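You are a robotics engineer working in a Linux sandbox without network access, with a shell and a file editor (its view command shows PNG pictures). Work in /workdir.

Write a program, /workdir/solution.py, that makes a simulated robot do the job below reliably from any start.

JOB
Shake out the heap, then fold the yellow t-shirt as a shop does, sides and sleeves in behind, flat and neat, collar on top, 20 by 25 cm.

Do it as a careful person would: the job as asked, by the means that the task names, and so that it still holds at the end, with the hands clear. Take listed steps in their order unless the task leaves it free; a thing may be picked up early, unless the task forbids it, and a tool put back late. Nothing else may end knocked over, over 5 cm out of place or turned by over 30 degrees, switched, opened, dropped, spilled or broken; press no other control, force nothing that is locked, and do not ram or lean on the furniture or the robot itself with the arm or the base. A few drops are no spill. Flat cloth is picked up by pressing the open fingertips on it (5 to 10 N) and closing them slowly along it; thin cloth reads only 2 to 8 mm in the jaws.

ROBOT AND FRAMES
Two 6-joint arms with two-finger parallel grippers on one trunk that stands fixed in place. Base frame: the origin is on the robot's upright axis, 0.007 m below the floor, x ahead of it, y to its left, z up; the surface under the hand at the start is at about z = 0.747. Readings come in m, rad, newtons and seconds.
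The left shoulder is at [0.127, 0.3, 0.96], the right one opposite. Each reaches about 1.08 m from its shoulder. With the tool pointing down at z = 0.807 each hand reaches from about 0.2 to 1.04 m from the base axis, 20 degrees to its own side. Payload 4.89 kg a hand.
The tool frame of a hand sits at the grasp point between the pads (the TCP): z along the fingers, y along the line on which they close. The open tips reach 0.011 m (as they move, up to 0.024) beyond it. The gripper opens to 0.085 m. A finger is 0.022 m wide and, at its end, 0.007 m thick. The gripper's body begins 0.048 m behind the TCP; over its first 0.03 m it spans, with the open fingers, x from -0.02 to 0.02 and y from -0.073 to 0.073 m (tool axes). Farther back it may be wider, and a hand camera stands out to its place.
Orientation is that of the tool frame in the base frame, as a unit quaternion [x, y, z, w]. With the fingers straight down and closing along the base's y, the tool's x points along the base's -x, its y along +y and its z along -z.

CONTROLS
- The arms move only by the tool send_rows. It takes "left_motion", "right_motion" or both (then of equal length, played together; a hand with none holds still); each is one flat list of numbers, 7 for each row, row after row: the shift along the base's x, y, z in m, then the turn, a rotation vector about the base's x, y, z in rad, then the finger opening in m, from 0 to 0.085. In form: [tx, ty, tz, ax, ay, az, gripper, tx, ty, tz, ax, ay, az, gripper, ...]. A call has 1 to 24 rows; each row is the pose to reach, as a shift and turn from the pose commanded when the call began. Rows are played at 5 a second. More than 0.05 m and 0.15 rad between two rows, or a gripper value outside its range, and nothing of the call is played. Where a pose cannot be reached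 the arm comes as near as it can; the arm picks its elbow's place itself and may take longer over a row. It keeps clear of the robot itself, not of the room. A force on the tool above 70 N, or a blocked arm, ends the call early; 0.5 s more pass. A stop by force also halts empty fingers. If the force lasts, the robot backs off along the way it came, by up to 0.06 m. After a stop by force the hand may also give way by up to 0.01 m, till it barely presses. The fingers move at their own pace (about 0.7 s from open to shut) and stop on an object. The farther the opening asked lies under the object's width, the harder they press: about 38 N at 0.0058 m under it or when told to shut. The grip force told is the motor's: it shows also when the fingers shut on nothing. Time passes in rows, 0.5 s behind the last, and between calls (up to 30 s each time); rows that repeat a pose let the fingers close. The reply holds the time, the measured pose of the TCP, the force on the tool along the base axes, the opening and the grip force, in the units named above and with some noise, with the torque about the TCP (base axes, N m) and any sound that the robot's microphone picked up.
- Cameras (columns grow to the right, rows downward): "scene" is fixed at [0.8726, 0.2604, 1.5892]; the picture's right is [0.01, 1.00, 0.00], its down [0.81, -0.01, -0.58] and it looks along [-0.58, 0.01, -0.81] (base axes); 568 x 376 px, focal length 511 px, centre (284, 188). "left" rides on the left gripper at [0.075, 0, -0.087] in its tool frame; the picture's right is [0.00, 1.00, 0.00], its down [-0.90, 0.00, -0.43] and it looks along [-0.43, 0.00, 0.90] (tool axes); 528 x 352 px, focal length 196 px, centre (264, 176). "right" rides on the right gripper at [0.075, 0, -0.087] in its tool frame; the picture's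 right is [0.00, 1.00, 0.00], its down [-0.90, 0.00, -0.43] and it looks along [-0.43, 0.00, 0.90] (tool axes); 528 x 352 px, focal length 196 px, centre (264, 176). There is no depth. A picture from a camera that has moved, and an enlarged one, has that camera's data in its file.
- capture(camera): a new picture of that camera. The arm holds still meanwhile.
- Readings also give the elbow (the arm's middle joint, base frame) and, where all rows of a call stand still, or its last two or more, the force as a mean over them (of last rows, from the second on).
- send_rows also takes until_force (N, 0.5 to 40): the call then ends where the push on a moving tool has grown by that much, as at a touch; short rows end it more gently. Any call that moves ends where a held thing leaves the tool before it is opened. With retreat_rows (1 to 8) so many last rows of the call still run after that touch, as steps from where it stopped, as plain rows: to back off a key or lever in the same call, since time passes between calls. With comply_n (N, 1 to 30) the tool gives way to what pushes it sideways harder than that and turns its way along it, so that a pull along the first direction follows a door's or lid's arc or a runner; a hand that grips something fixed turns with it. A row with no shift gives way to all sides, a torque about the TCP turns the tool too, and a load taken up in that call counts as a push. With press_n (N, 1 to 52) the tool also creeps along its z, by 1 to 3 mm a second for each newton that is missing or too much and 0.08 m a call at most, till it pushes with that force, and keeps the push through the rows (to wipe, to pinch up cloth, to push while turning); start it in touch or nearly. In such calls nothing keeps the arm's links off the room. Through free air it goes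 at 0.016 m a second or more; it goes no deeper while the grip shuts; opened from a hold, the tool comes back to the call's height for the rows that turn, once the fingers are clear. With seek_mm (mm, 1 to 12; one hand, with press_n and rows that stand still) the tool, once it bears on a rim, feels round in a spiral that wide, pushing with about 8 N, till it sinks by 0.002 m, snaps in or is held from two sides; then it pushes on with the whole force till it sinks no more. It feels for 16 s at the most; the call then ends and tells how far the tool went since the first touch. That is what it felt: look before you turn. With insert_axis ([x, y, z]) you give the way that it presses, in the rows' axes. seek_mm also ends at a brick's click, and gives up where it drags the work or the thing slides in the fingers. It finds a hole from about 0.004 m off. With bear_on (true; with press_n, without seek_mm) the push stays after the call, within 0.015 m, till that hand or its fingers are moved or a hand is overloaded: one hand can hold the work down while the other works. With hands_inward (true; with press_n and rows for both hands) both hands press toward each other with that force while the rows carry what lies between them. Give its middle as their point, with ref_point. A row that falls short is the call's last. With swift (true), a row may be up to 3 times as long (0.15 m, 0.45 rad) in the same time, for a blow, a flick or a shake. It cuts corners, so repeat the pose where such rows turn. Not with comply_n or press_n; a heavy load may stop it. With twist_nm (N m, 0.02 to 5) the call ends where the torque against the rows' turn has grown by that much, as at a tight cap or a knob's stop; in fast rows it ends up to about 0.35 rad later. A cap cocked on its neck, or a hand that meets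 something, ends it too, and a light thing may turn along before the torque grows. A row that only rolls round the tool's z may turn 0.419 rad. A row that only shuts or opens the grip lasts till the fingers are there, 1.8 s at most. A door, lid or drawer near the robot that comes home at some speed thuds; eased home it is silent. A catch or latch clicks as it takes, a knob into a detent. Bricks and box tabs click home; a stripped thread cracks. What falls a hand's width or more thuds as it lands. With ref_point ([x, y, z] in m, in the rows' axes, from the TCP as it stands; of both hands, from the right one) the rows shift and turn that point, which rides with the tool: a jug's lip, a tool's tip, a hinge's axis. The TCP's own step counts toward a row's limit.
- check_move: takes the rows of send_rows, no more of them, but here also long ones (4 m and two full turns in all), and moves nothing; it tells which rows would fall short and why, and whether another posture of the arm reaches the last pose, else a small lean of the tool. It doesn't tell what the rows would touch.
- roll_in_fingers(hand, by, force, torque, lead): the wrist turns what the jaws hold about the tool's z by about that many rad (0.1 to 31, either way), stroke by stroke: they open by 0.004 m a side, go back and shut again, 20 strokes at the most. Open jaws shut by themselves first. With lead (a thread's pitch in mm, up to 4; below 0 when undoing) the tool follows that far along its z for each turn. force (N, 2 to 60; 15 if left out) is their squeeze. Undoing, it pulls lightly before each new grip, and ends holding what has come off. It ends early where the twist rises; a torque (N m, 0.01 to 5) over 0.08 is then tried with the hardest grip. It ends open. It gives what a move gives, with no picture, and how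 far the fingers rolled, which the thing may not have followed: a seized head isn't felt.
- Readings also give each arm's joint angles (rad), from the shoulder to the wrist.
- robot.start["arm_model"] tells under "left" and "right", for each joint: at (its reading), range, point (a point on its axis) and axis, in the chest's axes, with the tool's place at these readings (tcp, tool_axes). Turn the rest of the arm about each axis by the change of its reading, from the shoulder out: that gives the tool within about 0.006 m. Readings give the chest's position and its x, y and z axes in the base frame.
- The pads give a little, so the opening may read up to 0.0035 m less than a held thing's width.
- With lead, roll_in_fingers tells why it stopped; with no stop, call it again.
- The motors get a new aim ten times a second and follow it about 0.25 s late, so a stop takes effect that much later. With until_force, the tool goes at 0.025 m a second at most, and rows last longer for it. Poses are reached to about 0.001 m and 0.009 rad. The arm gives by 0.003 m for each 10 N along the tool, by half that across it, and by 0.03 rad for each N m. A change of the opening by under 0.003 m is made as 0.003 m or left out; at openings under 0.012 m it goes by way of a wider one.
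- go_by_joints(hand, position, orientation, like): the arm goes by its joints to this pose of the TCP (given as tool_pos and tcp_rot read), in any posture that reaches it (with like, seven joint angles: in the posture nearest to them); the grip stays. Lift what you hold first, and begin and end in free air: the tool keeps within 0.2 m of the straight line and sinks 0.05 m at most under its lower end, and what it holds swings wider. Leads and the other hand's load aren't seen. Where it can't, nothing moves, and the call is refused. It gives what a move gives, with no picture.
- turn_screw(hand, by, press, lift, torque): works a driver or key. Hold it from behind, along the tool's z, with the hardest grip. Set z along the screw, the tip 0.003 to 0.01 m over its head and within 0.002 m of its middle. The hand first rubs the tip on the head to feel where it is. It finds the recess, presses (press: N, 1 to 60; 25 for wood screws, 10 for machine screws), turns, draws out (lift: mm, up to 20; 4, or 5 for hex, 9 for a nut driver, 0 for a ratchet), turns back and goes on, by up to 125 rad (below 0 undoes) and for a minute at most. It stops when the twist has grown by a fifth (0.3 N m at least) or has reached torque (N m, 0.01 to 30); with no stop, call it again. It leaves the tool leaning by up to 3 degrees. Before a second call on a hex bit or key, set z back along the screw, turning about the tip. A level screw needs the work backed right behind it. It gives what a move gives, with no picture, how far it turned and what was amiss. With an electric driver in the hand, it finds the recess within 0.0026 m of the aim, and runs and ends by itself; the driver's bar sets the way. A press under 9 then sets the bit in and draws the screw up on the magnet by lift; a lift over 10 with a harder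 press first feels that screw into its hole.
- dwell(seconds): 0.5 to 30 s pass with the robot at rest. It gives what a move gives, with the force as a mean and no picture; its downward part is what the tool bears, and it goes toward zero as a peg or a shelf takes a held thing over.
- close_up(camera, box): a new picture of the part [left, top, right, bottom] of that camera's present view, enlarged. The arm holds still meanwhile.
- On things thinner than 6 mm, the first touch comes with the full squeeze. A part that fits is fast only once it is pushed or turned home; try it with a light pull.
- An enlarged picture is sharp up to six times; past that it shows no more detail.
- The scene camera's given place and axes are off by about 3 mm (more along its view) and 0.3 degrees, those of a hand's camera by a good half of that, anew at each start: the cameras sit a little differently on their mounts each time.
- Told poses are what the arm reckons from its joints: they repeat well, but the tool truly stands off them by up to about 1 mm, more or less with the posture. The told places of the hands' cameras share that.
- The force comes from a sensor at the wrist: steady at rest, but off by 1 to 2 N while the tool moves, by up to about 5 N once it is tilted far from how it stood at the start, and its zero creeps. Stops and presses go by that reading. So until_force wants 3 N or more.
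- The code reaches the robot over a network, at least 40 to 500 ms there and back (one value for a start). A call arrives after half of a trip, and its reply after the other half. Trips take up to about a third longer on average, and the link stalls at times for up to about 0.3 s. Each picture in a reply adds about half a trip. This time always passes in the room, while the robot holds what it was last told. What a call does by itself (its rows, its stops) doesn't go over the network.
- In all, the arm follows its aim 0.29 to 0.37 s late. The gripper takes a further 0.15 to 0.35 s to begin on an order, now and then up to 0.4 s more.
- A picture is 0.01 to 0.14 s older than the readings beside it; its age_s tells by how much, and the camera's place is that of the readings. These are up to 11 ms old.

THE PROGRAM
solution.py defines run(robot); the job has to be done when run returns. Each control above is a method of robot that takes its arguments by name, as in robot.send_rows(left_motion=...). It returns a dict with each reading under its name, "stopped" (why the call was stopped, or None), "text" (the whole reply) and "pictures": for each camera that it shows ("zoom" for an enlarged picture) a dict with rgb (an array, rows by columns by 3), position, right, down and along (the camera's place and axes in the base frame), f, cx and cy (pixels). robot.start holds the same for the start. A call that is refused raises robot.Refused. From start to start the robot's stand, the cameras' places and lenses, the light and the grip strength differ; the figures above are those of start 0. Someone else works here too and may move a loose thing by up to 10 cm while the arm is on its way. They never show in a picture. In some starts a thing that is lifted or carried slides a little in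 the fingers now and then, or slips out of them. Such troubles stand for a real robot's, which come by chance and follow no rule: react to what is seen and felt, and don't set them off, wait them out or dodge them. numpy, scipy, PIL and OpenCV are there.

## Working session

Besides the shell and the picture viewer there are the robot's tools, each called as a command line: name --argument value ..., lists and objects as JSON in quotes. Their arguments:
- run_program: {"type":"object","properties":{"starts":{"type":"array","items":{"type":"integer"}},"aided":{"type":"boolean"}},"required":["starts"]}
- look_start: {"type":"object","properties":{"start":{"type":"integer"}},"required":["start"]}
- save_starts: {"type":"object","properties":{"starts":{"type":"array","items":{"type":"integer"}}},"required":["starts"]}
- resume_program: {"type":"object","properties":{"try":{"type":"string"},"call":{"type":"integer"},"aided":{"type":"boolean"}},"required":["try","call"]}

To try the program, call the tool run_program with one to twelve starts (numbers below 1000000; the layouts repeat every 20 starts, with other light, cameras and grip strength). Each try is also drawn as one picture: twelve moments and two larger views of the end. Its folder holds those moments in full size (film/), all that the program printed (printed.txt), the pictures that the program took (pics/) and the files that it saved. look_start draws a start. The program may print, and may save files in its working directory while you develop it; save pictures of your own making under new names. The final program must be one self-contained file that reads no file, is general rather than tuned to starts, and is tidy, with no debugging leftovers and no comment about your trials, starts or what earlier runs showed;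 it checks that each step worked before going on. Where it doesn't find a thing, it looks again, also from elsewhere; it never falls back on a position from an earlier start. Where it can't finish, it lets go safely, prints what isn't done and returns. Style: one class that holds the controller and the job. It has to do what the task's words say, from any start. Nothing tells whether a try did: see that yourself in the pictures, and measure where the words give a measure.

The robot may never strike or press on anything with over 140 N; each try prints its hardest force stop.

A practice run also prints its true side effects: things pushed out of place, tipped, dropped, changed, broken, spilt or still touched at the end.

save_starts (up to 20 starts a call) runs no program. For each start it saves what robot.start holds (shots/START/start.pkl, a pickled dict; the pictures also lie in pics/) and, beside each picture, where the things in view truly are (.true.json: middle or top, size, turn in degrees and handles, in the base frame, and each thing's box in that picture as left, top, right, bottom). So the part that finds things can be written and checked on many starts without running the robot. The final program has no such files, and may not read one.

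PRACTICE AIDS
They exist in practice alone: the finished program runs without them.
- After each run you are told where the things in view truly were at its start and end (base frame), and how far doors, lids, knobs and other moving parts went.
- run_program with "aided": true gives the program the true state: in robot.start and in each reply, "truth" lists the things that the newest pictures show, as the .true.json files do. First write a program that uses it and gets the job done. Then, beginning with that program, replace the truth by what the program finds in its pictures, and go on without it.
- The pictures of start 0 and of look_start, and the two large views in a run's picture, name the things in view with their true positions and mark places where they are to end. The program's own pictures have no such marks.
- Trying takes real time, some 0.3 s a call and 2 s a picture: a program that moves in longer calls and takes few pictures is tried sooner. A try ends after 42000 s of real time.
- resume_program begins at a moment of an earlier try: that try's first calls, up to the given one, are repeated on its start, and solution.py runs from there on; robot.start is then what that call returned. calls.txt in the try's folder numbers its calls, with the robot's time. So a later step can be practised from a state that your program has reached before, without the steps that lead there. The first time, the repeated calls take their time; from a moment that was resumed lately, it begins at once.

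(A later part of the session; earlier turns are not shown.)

View /workdir/dev/o.png

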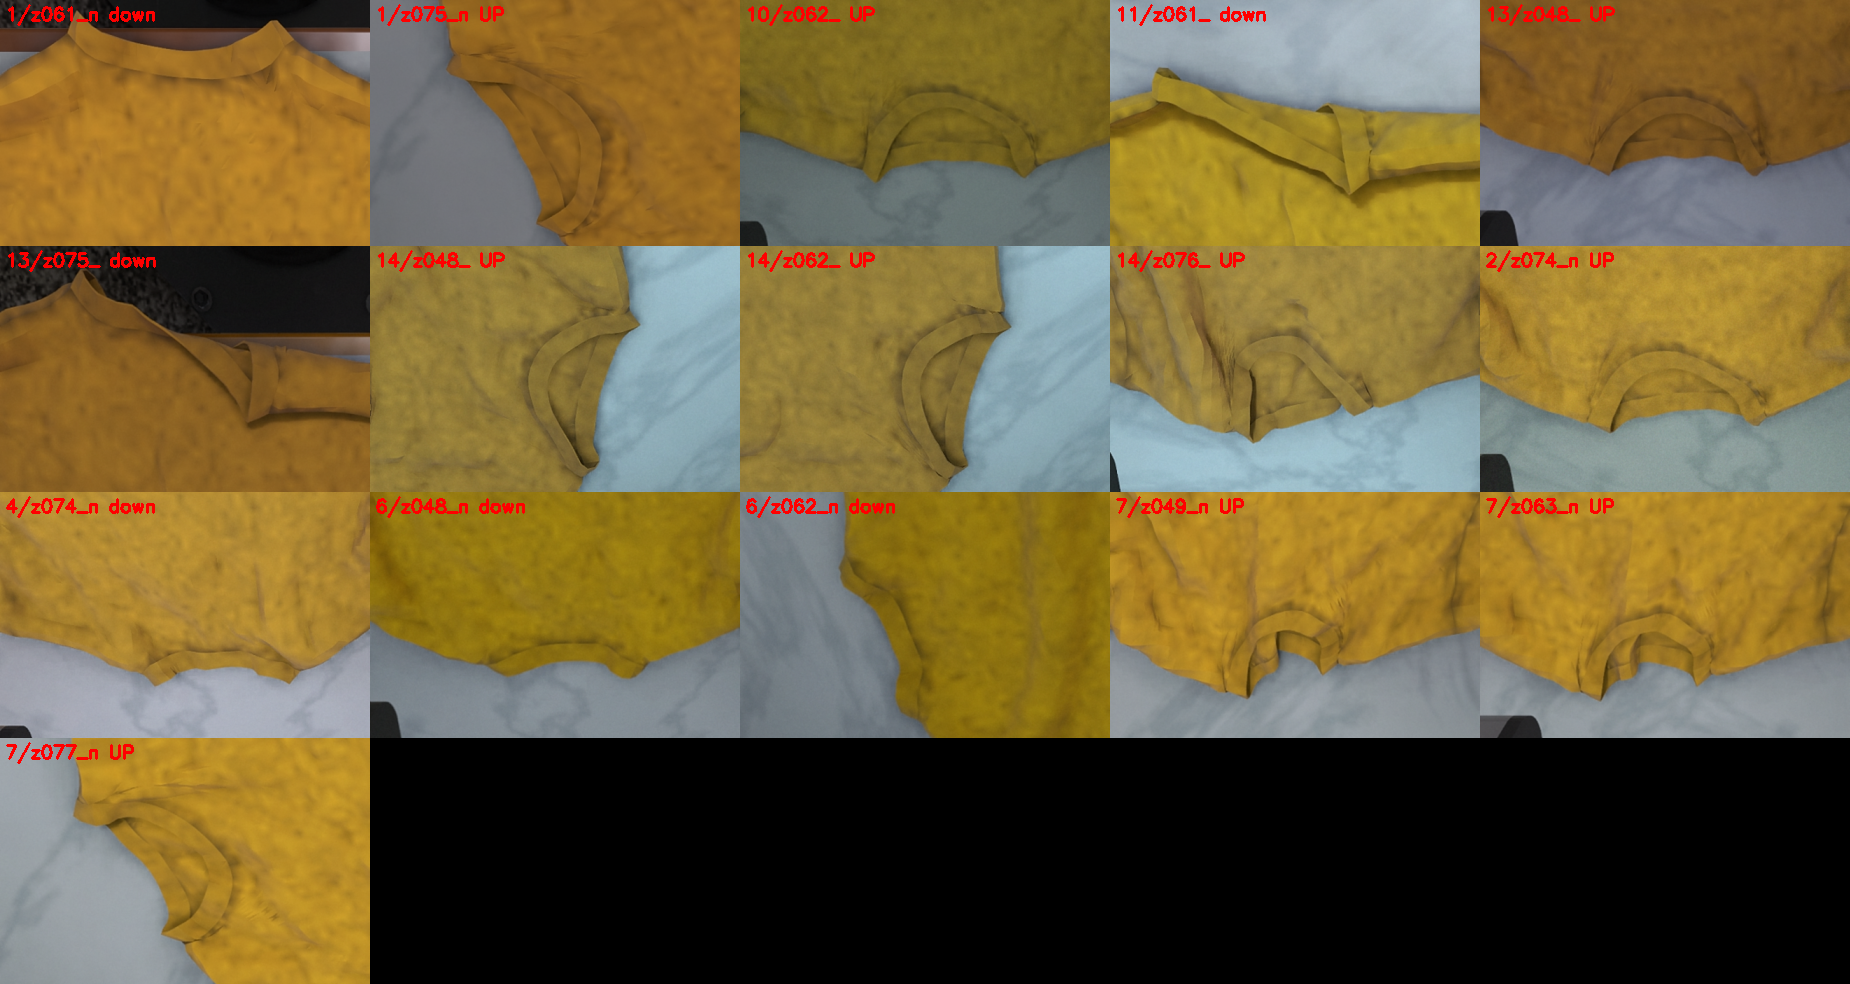

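```bash
cd /workdir; ls; ls dev runs; wc -l dev/*.py; cat dev/core.py
```

```text
dev
pics
runs
shots
solution.py
start0
dev:
base.py
build.sh
core.py
dbg.py
e1.py
e2.py
e3.py
e4.py
job.py
kin.py
lib.py
load.txt
m_left0.png
m_left1.png
m_right0.png
m_right1.png
m_scene0.png
m_scene1.png
mock.py
mont.py
o.png
o2.png
ortho0.py
see.py
seq.py
t_body.py
t_fit.py
t_flat.py
t_shape.py
t_table.py
t_wall.py

runs:
003_start3
004_start0
004_start1
004_start10
004_start11
004_start12
004_start13
004_start14
004_start2
004_start4
004_start5
004_start6
004_start7
005_start0
005_start1
005_start10
005_start11
005_start13
005_start14
005_start2
005_start3
005_start4
005_start5
005_start6
005_start7
006_start3
007_start14
008_start0
008_start1
008_start10
008_start11
008_start13
008_start14
008_start2
008_start3
008_start4
008_start5
008_start6
008_start7
   59 dev/base.py
  247 dev/core.py
   43 dev/dbg.py
   15 dev/e1.py
    7 dev/e2.py
   98 dev/e3.py
   26 dev/e4.py
  485 dev/job.py
   16 dev/kin.py
   16 dev/lib.py
  106 dev/mock.py
   14 dev/mont.py
   26 dev/ortho0.py
  117 dev/see.py
   17 dev/seq.py
   12 dev/t_body.py
   12 dev/t_fit.py
   13 dev/t_flat.py
   14 dev/t_shape.py
   53 dev/t_table.py
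   22 dev/t_wall.py
 1418 total
from itertools import permutations, product

import cv2
import numpy as np
from scipy import ndimage
from scipy.spatial.transform import Rotation

cv2.setNumThreads(1)

HANDS = ("left", "right")
SIDE = {"left": 1.0, "right": -1.0}
OTHER = {"left": "right", "right": "left"}
TOOL_DOWN = Rotation.from_quat([0, 1, 0, 0])
PIXEL = 0.002
TABLE_DEPTH = 0.80
TIP = 0.023


class Trouble(Exception):
    pass


def unit(v):
    v = np.asarray(v, float)
    return v / max(np.linalg.norm(v), 1e-9)


def perp(v):
    return np.array([-v[1], v[0]])


def wrap(a, period=2 * np.pi):
    return (a + period / 2) % period - period / 2


class Core:
    def __init__(self, robot):
        self.robot = robot
        self.state = robot.start
        self.turn = Rotation.identity()
        self.origin = np.array([0.0, 0.0, 0.745])
        self.half_width = 0.675
        self.grip = {h: 0.085 if self.state[h + "_opening"] > 0.02 else 0.0 for h in HANDS}
        self.touched = False

    # ---- frames
    def to_base(self, p):
        return self.turn.apply(p) + self.origin

    def to_table(self, p):
        return self.turn.inv().apply(np.asarray(p, float) - self.origin)

    def pose(self, hand):
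        """x, y, z, yaw and the lean (a level rotation vector) in the table frame."""
        rot = self.turn.inv() * Rotation.from_quat(self.state[hand + "_tcp_rot"]) * TOOL_DOWN.inv()
        q = rot.as_quat()
        yaw = wrap(2 * np.arctan2(q[2], q[3]))
        lean = (rot * Rotation.from_rotvec([0, 0, -yaw])).as_rotvec()
        return np.r_[self.to_table(self.state[hand + "_tool_pos"]), yaw, lean[:2]]

    def rotation(self, pose):
        return (self.turn * Rotation.from_rotvec([pose[4], pose[5], 0])
                * Rotation.from_rotvec([0, 0, pose[3]]) * TOOL_DOWN)

    def shoulder(self, hand):
        return self.to_table([0.06, 0.42 * SIDE[hand], 0.96])

    def joints(self, hand, pose):
        """Elbow, end of the forearm, wrist and TCP in the table frame, and the arm's stretch."""
        side, foot = SIDE[hand], self.shoulder(hand)
        along = (self.turn.inv() * self.rotation(pose)).apply([0, 0, 1])
        wrist = pose[:3] - 0.242 * along
        d = (wrist - foot)[:2]
        bearing = np.arctan2(d[1], d[0]) + side * np.arcsin(min(0.134 / np.linalg.norm(d), 1))
        out = np.array([np.cos(bearing), np.sin(bearing), 0])
        across = np.array([-out[1], out[0], 0])
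        knuckle = wrist - 0.1 * unit(np.cross(along, across))
        r, h = (knuckle - foot) @ out, knuckle[2] - foot[2]
        stretch = np.hypot(r, h)
        rise = np.arctan2(h, r) + np.arccos(np.clip((stretch ** 2 + 0.425 ** 2 - 0.392 ** 2) / (0.85 * stretch), -1, 1))
        elbow = foot + 0.425 * (np.cos(rise) * out + np.sin(rise) * np.array([0, 0, 1]))
        return np.array([elbow - 0.138 * side * across, elbow, knuckle + 0.127 * side * across, knuckle, wrist, pose[:3]]), stretch

    def at(self, hand, xy, z, yaw=None, lean=(0.0, 0.0)):
        """A pose with the fingers down, leant outward as far as the arm's reach needs."""
        yaw = self.pose(hand)[3] if yaw is None else yaw
        outward = -perp(unit(np.asarray(xy[:2]) - self.shoulder(hand)[:2]))
        pose = np.r_[xy[:2], z, yaw, lean]
        for _ in range(34):
            stretch = self.joints(hand, pose)[1]
            if 0.17 < stretch < 0.80:
                break
            pose[4:] += 0.05 * outward * np.sign(stretch - 0.5)
        return pose

    def body(self, hand, pose):
        """The arm and its hand as balls: centres and radii."""
        (upper, elbow, forearm, knuckle, wrist, tcp), _ = self.joints(hand, pose)
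        root = self.shoulder(hand) + upper - elbow
        tool = [(0, 0, 0, 0.025), (0, 0, -0.08, 0.04), (-0.015, 0, -0.13, 0.045), (0, 0, -0.185, 0.045),
                (0, 0.045, -0.06, 0.028), (0, -0.045, -0.06, 0.028), (0.075, 0, -0.095, 0.035)]
        tool = np.array(tool)
        centres = np.vstack([np.linspace(root, upper, 4)[1:], np.linspace(elbow, forearm, 6), (forearm + knuckle) / 2,
                             knuckle, wrist, tcp + (self.turn.inv() * self.rotation(pose)).apply(tool[:, :3])])
        return centres, np.r_[np.full(4, 0.06), np.full(8, 0.048), tool[:, 3]]

    def room(self, poses):
        """The least gap that the arms leave to each other, the trunk, the walls and their wrists' stops."""
        bodies = [self.body(h, poses[h]) for h in HANDS]
        (a, ra), (b, rb) = bodies
        gaps = [(np.linalg.norm(a[:, None] - b, axis=-1) - ra[:, None] - rb).min()]
        for hand, (centres, radii) in zip(HANDS, bodies):
            gaps.append((np.minimum(self.half_width + 0.05 - np.abs(centres[:, 1]), TABLE_DEPTH + 0.01 - centres[:, 0]) - radii).min())
            gaps.append((np.linalg.norm(self.to_base(centres[4:])[:, :2], axis=1) - radii[4:]).min() - 0.07)
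            out = centres[11] - self.shoulder(hand)
            gaps.append(0.3 * (2.9 - max(abs(poses[hand][3]), abs(poses[hand][3] - np.arctan2(out[1], out[0])))))
        return min(gaps)

    # ---- motion
    def send(self, rows, **options):
        """rows: hand -> list of (pose, opening)."""
        count = max(len(r) for r in rows.values())
        for first in range(0, count, 24):
            motions = {}
            for hand, way in rows.items():
                here = np.array(self.state[hand + "_tool_pos"])
                back = Rotation.from_quat(self.state[hand + "_tcp_rot"]).inv()
                flat = []
                for pose, opening in way[first:first + 24]:
                    flat += [*(self.to_base(pose[:3]) - here), *(self.rotation(pose) * back).as_rotvec(), opening]
                    self.grip[hand] = opening
                motions[hand + "_motion"] = [float(v) for v in flat]
            self.state = self.robot.send_rows(**motions, **options)
            if self.state["stopped"]:
                break
        return self.state["stopped"]

    def rows(self, ways, step=0.047, turn=0.135, grips=None):
        """Cuts ways (hand -> poses, the same number for each hand) into rows of an even pace."""
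        ways = {h: np.array([self.pose(h), *w]) for h, w in ways.items()}
        legs = len(next(iter(ways.values()))) - 1
        cost = np.full(legs, 1e-6)
        for way in ways.values():
            d = np.diff(way, axis=0)
            spin = np.hypot(d[:, 3], np.linalg.norm(d[:, 4:], axis=1))
            spin = spin + 0.5 * np.minimum(np.abs(d[:, 3]), np.linalg.norm(d[:, 4:], axis=1))
            cost = np.maximum(cost, np.maximum(np.linalg.norm(d[:, :3], axis=1) / step, spin / turn))
        marks = np.r_[0, np.cumsum(cost)]
        times = np.linspace(0, marks[-1], int(np.ceil(marks[-1])) + 1)[1:]
        grips = {**self.grip, **(grips or {})}
        return {h: [(np.array([np.interp(t, marks, c) for c in way.T]), grips[h]) for t in times]
                for h, way in ways.items()}

    def move(self, ways, step=0.047, grips=None, fast=False, **options):
        if fast:
            return self.send(self.rows(ways, 0.10, 0.3, grips), swift=True, **options)
        return self.send(self.rows(ways, step, grips=grips), **options)

    # ---- seeing
    def capture(self, camera):
        return self.robot.capture(camera=camera)["pictures"][camera]

    @staticmethod
    def project(pic, points):
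        d = points - pic["position"]
        depth = np.maximum(d @ pic["along"], 1e-3)
        return (pic["cx"] + pic["f"] * (d @ pic["right"]) / depth,
                pic["cy"] + pic["f"] * (d @ pic["down"]) / depth)

    def sample(self, pic, image, points):
        u, v = self.project(pic, points)
        seen = (u >= 0) & (v >= 0) & (u <= image.shape[1] - 1) & (v <= image.shape[0] - 1)
        return cv2.remap(image, u.astype("f4"), v.astype("f4"), cv2.INTER_LINEAR), seen

    def find_table(self, pics):
        step = 0.004
        xs, ys = np.arange(0.05, 1.1, step), np.arange(-1.1, 1.1, step)
        grid = np.stack([*np.meshgrid(xs, ys, indexing="ij"), np.full((len(xs), len(ys)), self.origin[2])], -1)
        rims = []
        for pic in pics:
            rgb = cv2.GaussianBlur(pic["rgb"].astype("f4"), (0, 0), 0.7) + 8
            rim = cv2.morphologyEx(np.log(rgb[..., 0] / rgb[..., 2]), cv2.MORPH_TOPHAT, np.ones((9, 9), "u1"))
            rims.append(np.minimum(rim, 0.3))

        def rim_map(yaw, rows=slice(None)):
            points = grid[rows] @ Rotation.from_rotvec([0, 0, yaw]).as_matrix().T
            views = [self.sample(pic, rim, points) for pic, rim in zip(pics, rims)]
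            return np.nan_to_num(np.fmin.reduce([np.where(seen, v, np.nan) for v, seen in views]))

        near_rows = xs < 0.6
        yaw = 0.0
        for offsets in (np.arange(-24, 25, 1.0), np.arange(-0.75, 0.8, 0.25)):
            yaw = max(yaw + np.radians(offsets), key=lambda a: rim_map(a, near_rows).sum(1).max())
        rim = rim_map(yaw)
        row = int(np.argmax(rim[near_rows].sum(1)))
        sides = np.percentile(rim[row:row + int(0.6 / step)], 40, axis=0)
        left, right = ys[np.argmax(sides * (ys > 0.2))], ys[np.argmax(sides * (ys < -0.2))]
        self.turn = Rotation.from_rotvec([0, 0, yaw])
        self.origin = self.turn.apply([xs[row], (left + right) / 2, self.origin[2]])
        self.half_width = (left - right) / 2

    # top view: row 0 is x = TABLE_DEPTH, column 0 is y = +0.68
    SHAPE = (430, 680)

    @staticmethod
    def to_cell(xy):
        xy = np.asarray(xy, float)
        return np.stack([(0.68 - xy[..., 1]) / PIXEL, (TABLE_DEPTH - xy[..., 0]) / PIXEL], -1)

    @staticmethod
    def from_cell(cell):
        cell = np.asarray(cell, float)
        return np.stack([TABLE_DEPTH - cell[..., 1] * PIXEL, 0.68 - cell[..., 0] * PIXEL], -1)

    def top_view(self, pic, z=0.003):
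        cols, rows = np.meshgrid(np.arange(self.SHAPE[1]), np.arange(self.SHAPE[0]))
        xy = self.from_cell(np.stack([cols, rows], -1))
        points = np.dstack([xy, np.full(self.SHAPE, z)]) @ self.turn.as_matrix().T + self.origin
        rgb, seen = self.sample(pic, pic["rgb"], points)
        return rgb, seen

    def tint(self, pic):
        """How much yellower than the table each cell of the top view is; NaN where the camera doesn't see it."""
        rgb, seen = self.top_view(pic)
        rows, cols = np.indices(pic["rgb"].shape[:2])
        down, aside = (rows - pic["cy"]) / pic["f"], np.abs(cols - pic["cx"]) / pic["f"]
        clear = ((down < 0.09) | (aside < 0.28) & (down < 0.42)).astype("u1")
        seen &= self.top_view({**pic, "rgb": clear})[0] > 0
        rgb = cv2.GaussianBlur(rgb.astype("f4"), (0, 0), 0.8) + 4
        tint = np.log((rgb[..., 0] + rgb[..., 1]) / (2 * rgb[..., 2]))
        bare = (seen & (rgb.min(-1) > 30))[10:390, 15:-15]
        paler = tint[10:390, 15:-15][bare]
        tint -= np.median(paler[paler < np.percentile(paler, 20) + 0.2])
        return np.where(seen, tint, np.nan)

    def cloth_mask(self, pics):
        tint = np.nan_to_num(np.fmin.reduce([self.tint(pic) for pic in pics]))
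        mask = (tint > 0.42).astype("u1")
        mask[:4] = 0
        mask = cv2.morphologyEx(mask, cv2.MORPH_OPEN, cv2.getStructuringElement(cv2.MORPH_ELLIPSE, (7, 7)))
        labels, n = ndimage.label(mask)
        if n == 0:
            return mask > 0
        return ndimage.binary_fill_holes(labels == 1 + np.argmax(np.bincount(labels.ravel())[1:]))

    def points(self, mask):
        return self.from_cell(np.argwhere(mask)[:, ::-1])
```

```bash
cd /workdir; cat dev/see.py dev/dbg.py
```

```text
from scipy.optimize import least_squares

# The shirt's pattern: u across the chest, v up from the top of the collar.
HALF = np.array([(0.05, 0.007), (0.062, -0.008), (0.143, -0.036), (0.262, -0.107), (0.207, -0.198),
                 (0.172, -0.19), (0.172, -0.465)])
PATTERN = np.vstack([[(0.0, 0.0)], HALF, HALF[::-1] * [-1, 1]])
MIDDLE = np.array([0.0, -0.22])


def along_outline(polygon, count):
    ring = np.vstack([polygon, polygon[:1]])
    marks = np.r_[0, np.cumsum(np.linalg.norm(np.diff(ring, axis=0), axis=1))]
    return np.stack([np.interp(np.linspace(0, marks[-1], count, endpoint=False), marks, c) for c in ring.T], -1)


def signed_distance(mask):
    inside, outside = (cv2.distanceTransform(m.astype("u1"), cv2.DIST_L2, cv2.DIST_MASK_PRECISE) for m in (mask, ~mask))
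    return PIXEL * np.where(mask, 0.5 - inside, outside - 0.5).astype("f4")


def lookup(field, cells):
    flat = cells.reshape(-1, cells.shape[-2], 2)
    return np.concatenate([cv2.remap(field, flat[k:k + 30000].astype("f4"), None, cv2.INTER_LINEAR, borderMode=cv2.BORDER_REPLICATE)
                           for k in range(0, len(flat), 30000)]).reshape(cells.shape[:-1])


def turned(points, angle):
    c, s = np.cos(angle), np.sin(angle)
    return np.stack([c * points[..., 0] - s * points[..., 1], s * points[..., 0] + c * points[..., 1]], -1)


class See(Core):
    _sheet = None

    def outside_pattern(self, uv):
        if See._sheet is None:
            sheet = np.zeros((500, 500), "u1")
            cv2.fillPoly(sheet, [np.round(((PATTERN - MIDDLE) / PIXEL + 250) * 16).astype("i4")], 1, shift=4)
            See._sheet = signed_distance(sheet > 0) + PIXEL / 2
        return lookup(See._sheet, (uv - MIDDLE) / PIXEL + 250)

    # A lie is (x, y, angle) of the pattern on the table and (bearing, offset) of the line along which it is folded.
    @staticmethod
    def beyond_fold(lie, xy):
        normal = np.array([np.cos(lie[3]), np.sin(lie[3])])
        return xy @ normal - lie[4], normal

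    def to_pattern(self, lie, xy):
        return turned(xy - np.stack([lie[0], lie[1]], -1), -lie[2]) + MIDDLE

    def from_pattern(self, lie, uv):
        xy = turned(np.asarray(uv, float) - MIDDLE, lie[2]) + np.stack([lie[0], lie[1]], -1)
        beyond, normal = self.beyond_fold(lie, xy)
        return xy - 2 * np.maximum(beyond, 0)[..., None] * normal

    def outline(self, mask):
        contour = max(cv2.findContours(mask.astype("u1"), cv2.RETR_EXTERNAL, cv2.CHAIN_APPROX_NONE)[0], key=len)
        return self.from_cell(contour[:, 0])

    def misfit(self, lie, edge, field, count):
        """How far the seen edge is from the edge of the folded pattern, and how far the pattern sticks out."""
        beyond, normal = self.beyond_fold(lie, edge)
        layers = [self.outside_pattern(self.to_pattern(lie, p)) for p in (edge, edge - 2 * beyond[:, None] * normal)]
        rim = along_outline(PATTERN, count)
        weight = np.where(np.abs(rim[:, 0]) > 0.18, 0.5, 1.0)
        out = np.maximum(lookup(field, self.to_cell(self.from_pattern(lie, rim))), 0)
        return np.concatenate([np.maximum(np.minimum(*layers), beyond), weight * out], -1)

    def refine(self, mask, seed):
        edge, field = along_outline(self.outline(mask), 110), signed_distance(mask)
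        free = 3 if seed[4] > 5 else 5

        def lie(step):
            return seed + np.r_[step - 1, np.zeros(5 - free)]

        result = least_squares(lambda step: self.misfit(lie(step), edge, field, 110), np.ones(free),
                               loss="soft_l1", f_scale=0.004, diff_step=1e-3, max_nfev=25)
        return np.abs(result.fun).mean(), lie(result.x)

    def fit(self, mask):
        """The ways in which the shirt, flat or folded once, explains the mask; the best first."""
        outline, field = self.outline(mask), signed_distance(mask)
        hull = cv2.approxPolyDP(cv2.convexHull(outline.astype("f4")), 0.012, True)[:, 0]
        folds = [(0.0, 9.0)]
        for a, b in zip(hull, np.roll(hull, -1, 0)):
            if np.linalg.norm(b - a) > 0.10:
                normal = perp(unit(b - a))
                normal *= np.sign(normal @ (a - outline.mean(0)))
                folds.append((np.arctan2(normal[1], normal[0]), (outline @ normal).max() - 0.004))
        places = self.from_cell(np.argwhere(field[::10, ::10] < 0.01)[:, ::-1] * 10)
        angles = np.arange(0, 2 * np.pi, 0.1)
        grid = np.column_stack([np.repeat(places, len(angles), 0), np.tile(angles, len(places))])
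        coarse = along_outline(outline, 30)
        fits = []
        for fold in folds:
            rough = np.abs(self.misfit([*grid.T[:, :, None], *fold], coarse, field, 30)).mean(1)
            for _ in range(2):
                best = grid[np.argmin(rough)]
                rough[np.abs(wrap(grid[:, 2] - best[2])) < 0.5] = np.inf
                fits.append(self.refine(mask, np.r_[best, fold]))
        return sorted(fits, key=lambda f: f[0])

    def fit_body(self, mask, lie):
        """Fits the flat pattern without its sleeves; gives the lie and how far sides, hem and shoulders are off at worst."""
        edge = along_outline(self.outline(mask), 240)

        def parts(pose):
            uv = self.to_pattern(pose, edge)
            u, v = np.abs(uv[:, 0]), uv[:, 1]
            sides, hem, top = (v < -0.23) & (v > -0.41), (v < -0.3) & (u < 0.145), (v > -0.15) & (u < 0.13)
            return [(u - HALF[-1, 0]) * sides, (HALF[-1, 1] - v) * hem, self.outside_pattern(uv) * top]

        step = least_squares(lambda d: np.concatenate([w * p for w, p in zip((1, 0.3, 1), parts(lie[:3] + d - 1))]),
                             np.ones(3), loss="soft_l1", f_scale=0.004, diff_step=1e-3, max_nfev=25).x
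        lie = np.r_[lie[:3] + step - 1, lie[3:]]
        return lie, np.array([np.sort(np.abs(p))[-3] for p in parts(lie)])

import os, time, json, pickle, re
class Spy:
    """Development only: logs every call."""
    def __init__(self, robot):
        self.r = robot; self.start = robot.start; self.Refused = robot.Refused; self.t0 = time.time(); self.n = 0
        self.f = open("log.txt", "w"); self.truth = None; self.cpu = time.process_time()
        m = re.search(r"start(\d+)", os.getcwd()); self.number = int(m.group(1)) if m else 0
    def note(self, *a):
        print(*[np.round(x, 3).tolist() if isinstance(x, (np.ndarray, float)) else x for x in a], file=self.f, flush=True)
    def __getattr__(self, name):
        fn = getattr(self.r, name)
        def call(**kw):
            cpu = time.process_time() - self.cpu
            r = fn(**kw); self.n += 1; self.cpu = time.process_time()
            opts = {k: (len(v) // 7 if k.endswith("motion") else v) for k, v in kw.items()}
            s = f"#{self.n} real {time.time()-self.t0:.0f} cpu {cpu:.1f} sim {r.get('time_s')} {name} {opts}"
            if "left_tool_pos" in r and name not in ("capture", "close_up", "check_move"):
                for h in ("left", "right"):
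                    if h + "_motion" in kw or name != "send_rows":
                        s += f" | {h[0]} {r[h+'_tool_pos']} F{r[h+'_ft_force']} o{r[h+'_opening']} g{r[h+'_finger_force']}"
            for line in r.get("text", "").split("\n"):
                if line and not re.match(r"(time_s|left_|right_|chest|stops so far|(left|right) joints allow)", line): s += "\n      ! " + line[:250]
            for t in r.get("truth") or []:
                if "shirt" in t["name"] and t != self.truth and name in ("capture", "close_up"):
                    self.truth = t; s += "\n      truth " + json.dumps({k: v for k, v in t.items() if k not in ("name", "box", "corners")})
            print(s, file=self.f, flush=True)
            return r
        return call
def save_view(job, name, pics, mask=None, marks=(), polys=(), z=0.003):
    pic = pics[0]
    rgb, _ = job.top_view(pic, z); rgb = np.ascontiguousarray(rgb)
    if mask is not None and not polys:
        cs, _ = cv2.findContours(mask.astype("u1"), cv2.RETR_LIST, cv2.CHAIN_APPROX_NONE); cv2.drawContours(rgb, cs, -1, (0, 255, 0), 1)
    for p in polys: cv2.polylines(rgb, [job.to_cell(np.asarray(p)[:, :2]).round().astype("i4")], True, (255, 0, 255), 1)
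    for m in marks: cv2.circle(rgb, tuple(int(round(v)) for v in job.to_cell(np.asarray(m)[:2])), 4, (255, 0, 0), -1)
    t = job.robot.truth
    if t:
        for k, c in zip("HHSSN", t["own_corners"] + [t["neck"]]):
            cv2.putText(rgb, k, tuple(int(v) for v in job.to_cell(job.to_table(c)[:2]) + [-4, 4]), 0, 0.4, (0, 0, 255), 1)
    cv2.putText(rgb, f"{job.robot.number} {name} #{job.robot.n}" + (f" open {t['lies_open']}" if t else ""), (5, 422), 0, 0.6, (255, 255, 255), 2)
    cv2.imwrite(f"v{job.robot.n:03d}_{name}.png", rgb[..., ::-1])
    pickle.dump(dict(pic=pic, pics=pics, holds=job.holds, turn=job.turn.as_rotvec(), origin=job.origin, truth=t, poses={h: job.pose(h) for h in HANDS}, grip=dict(job.grip)), open(f"v{job.robot.n:03d}_{name}.pkl", "wb"))
```

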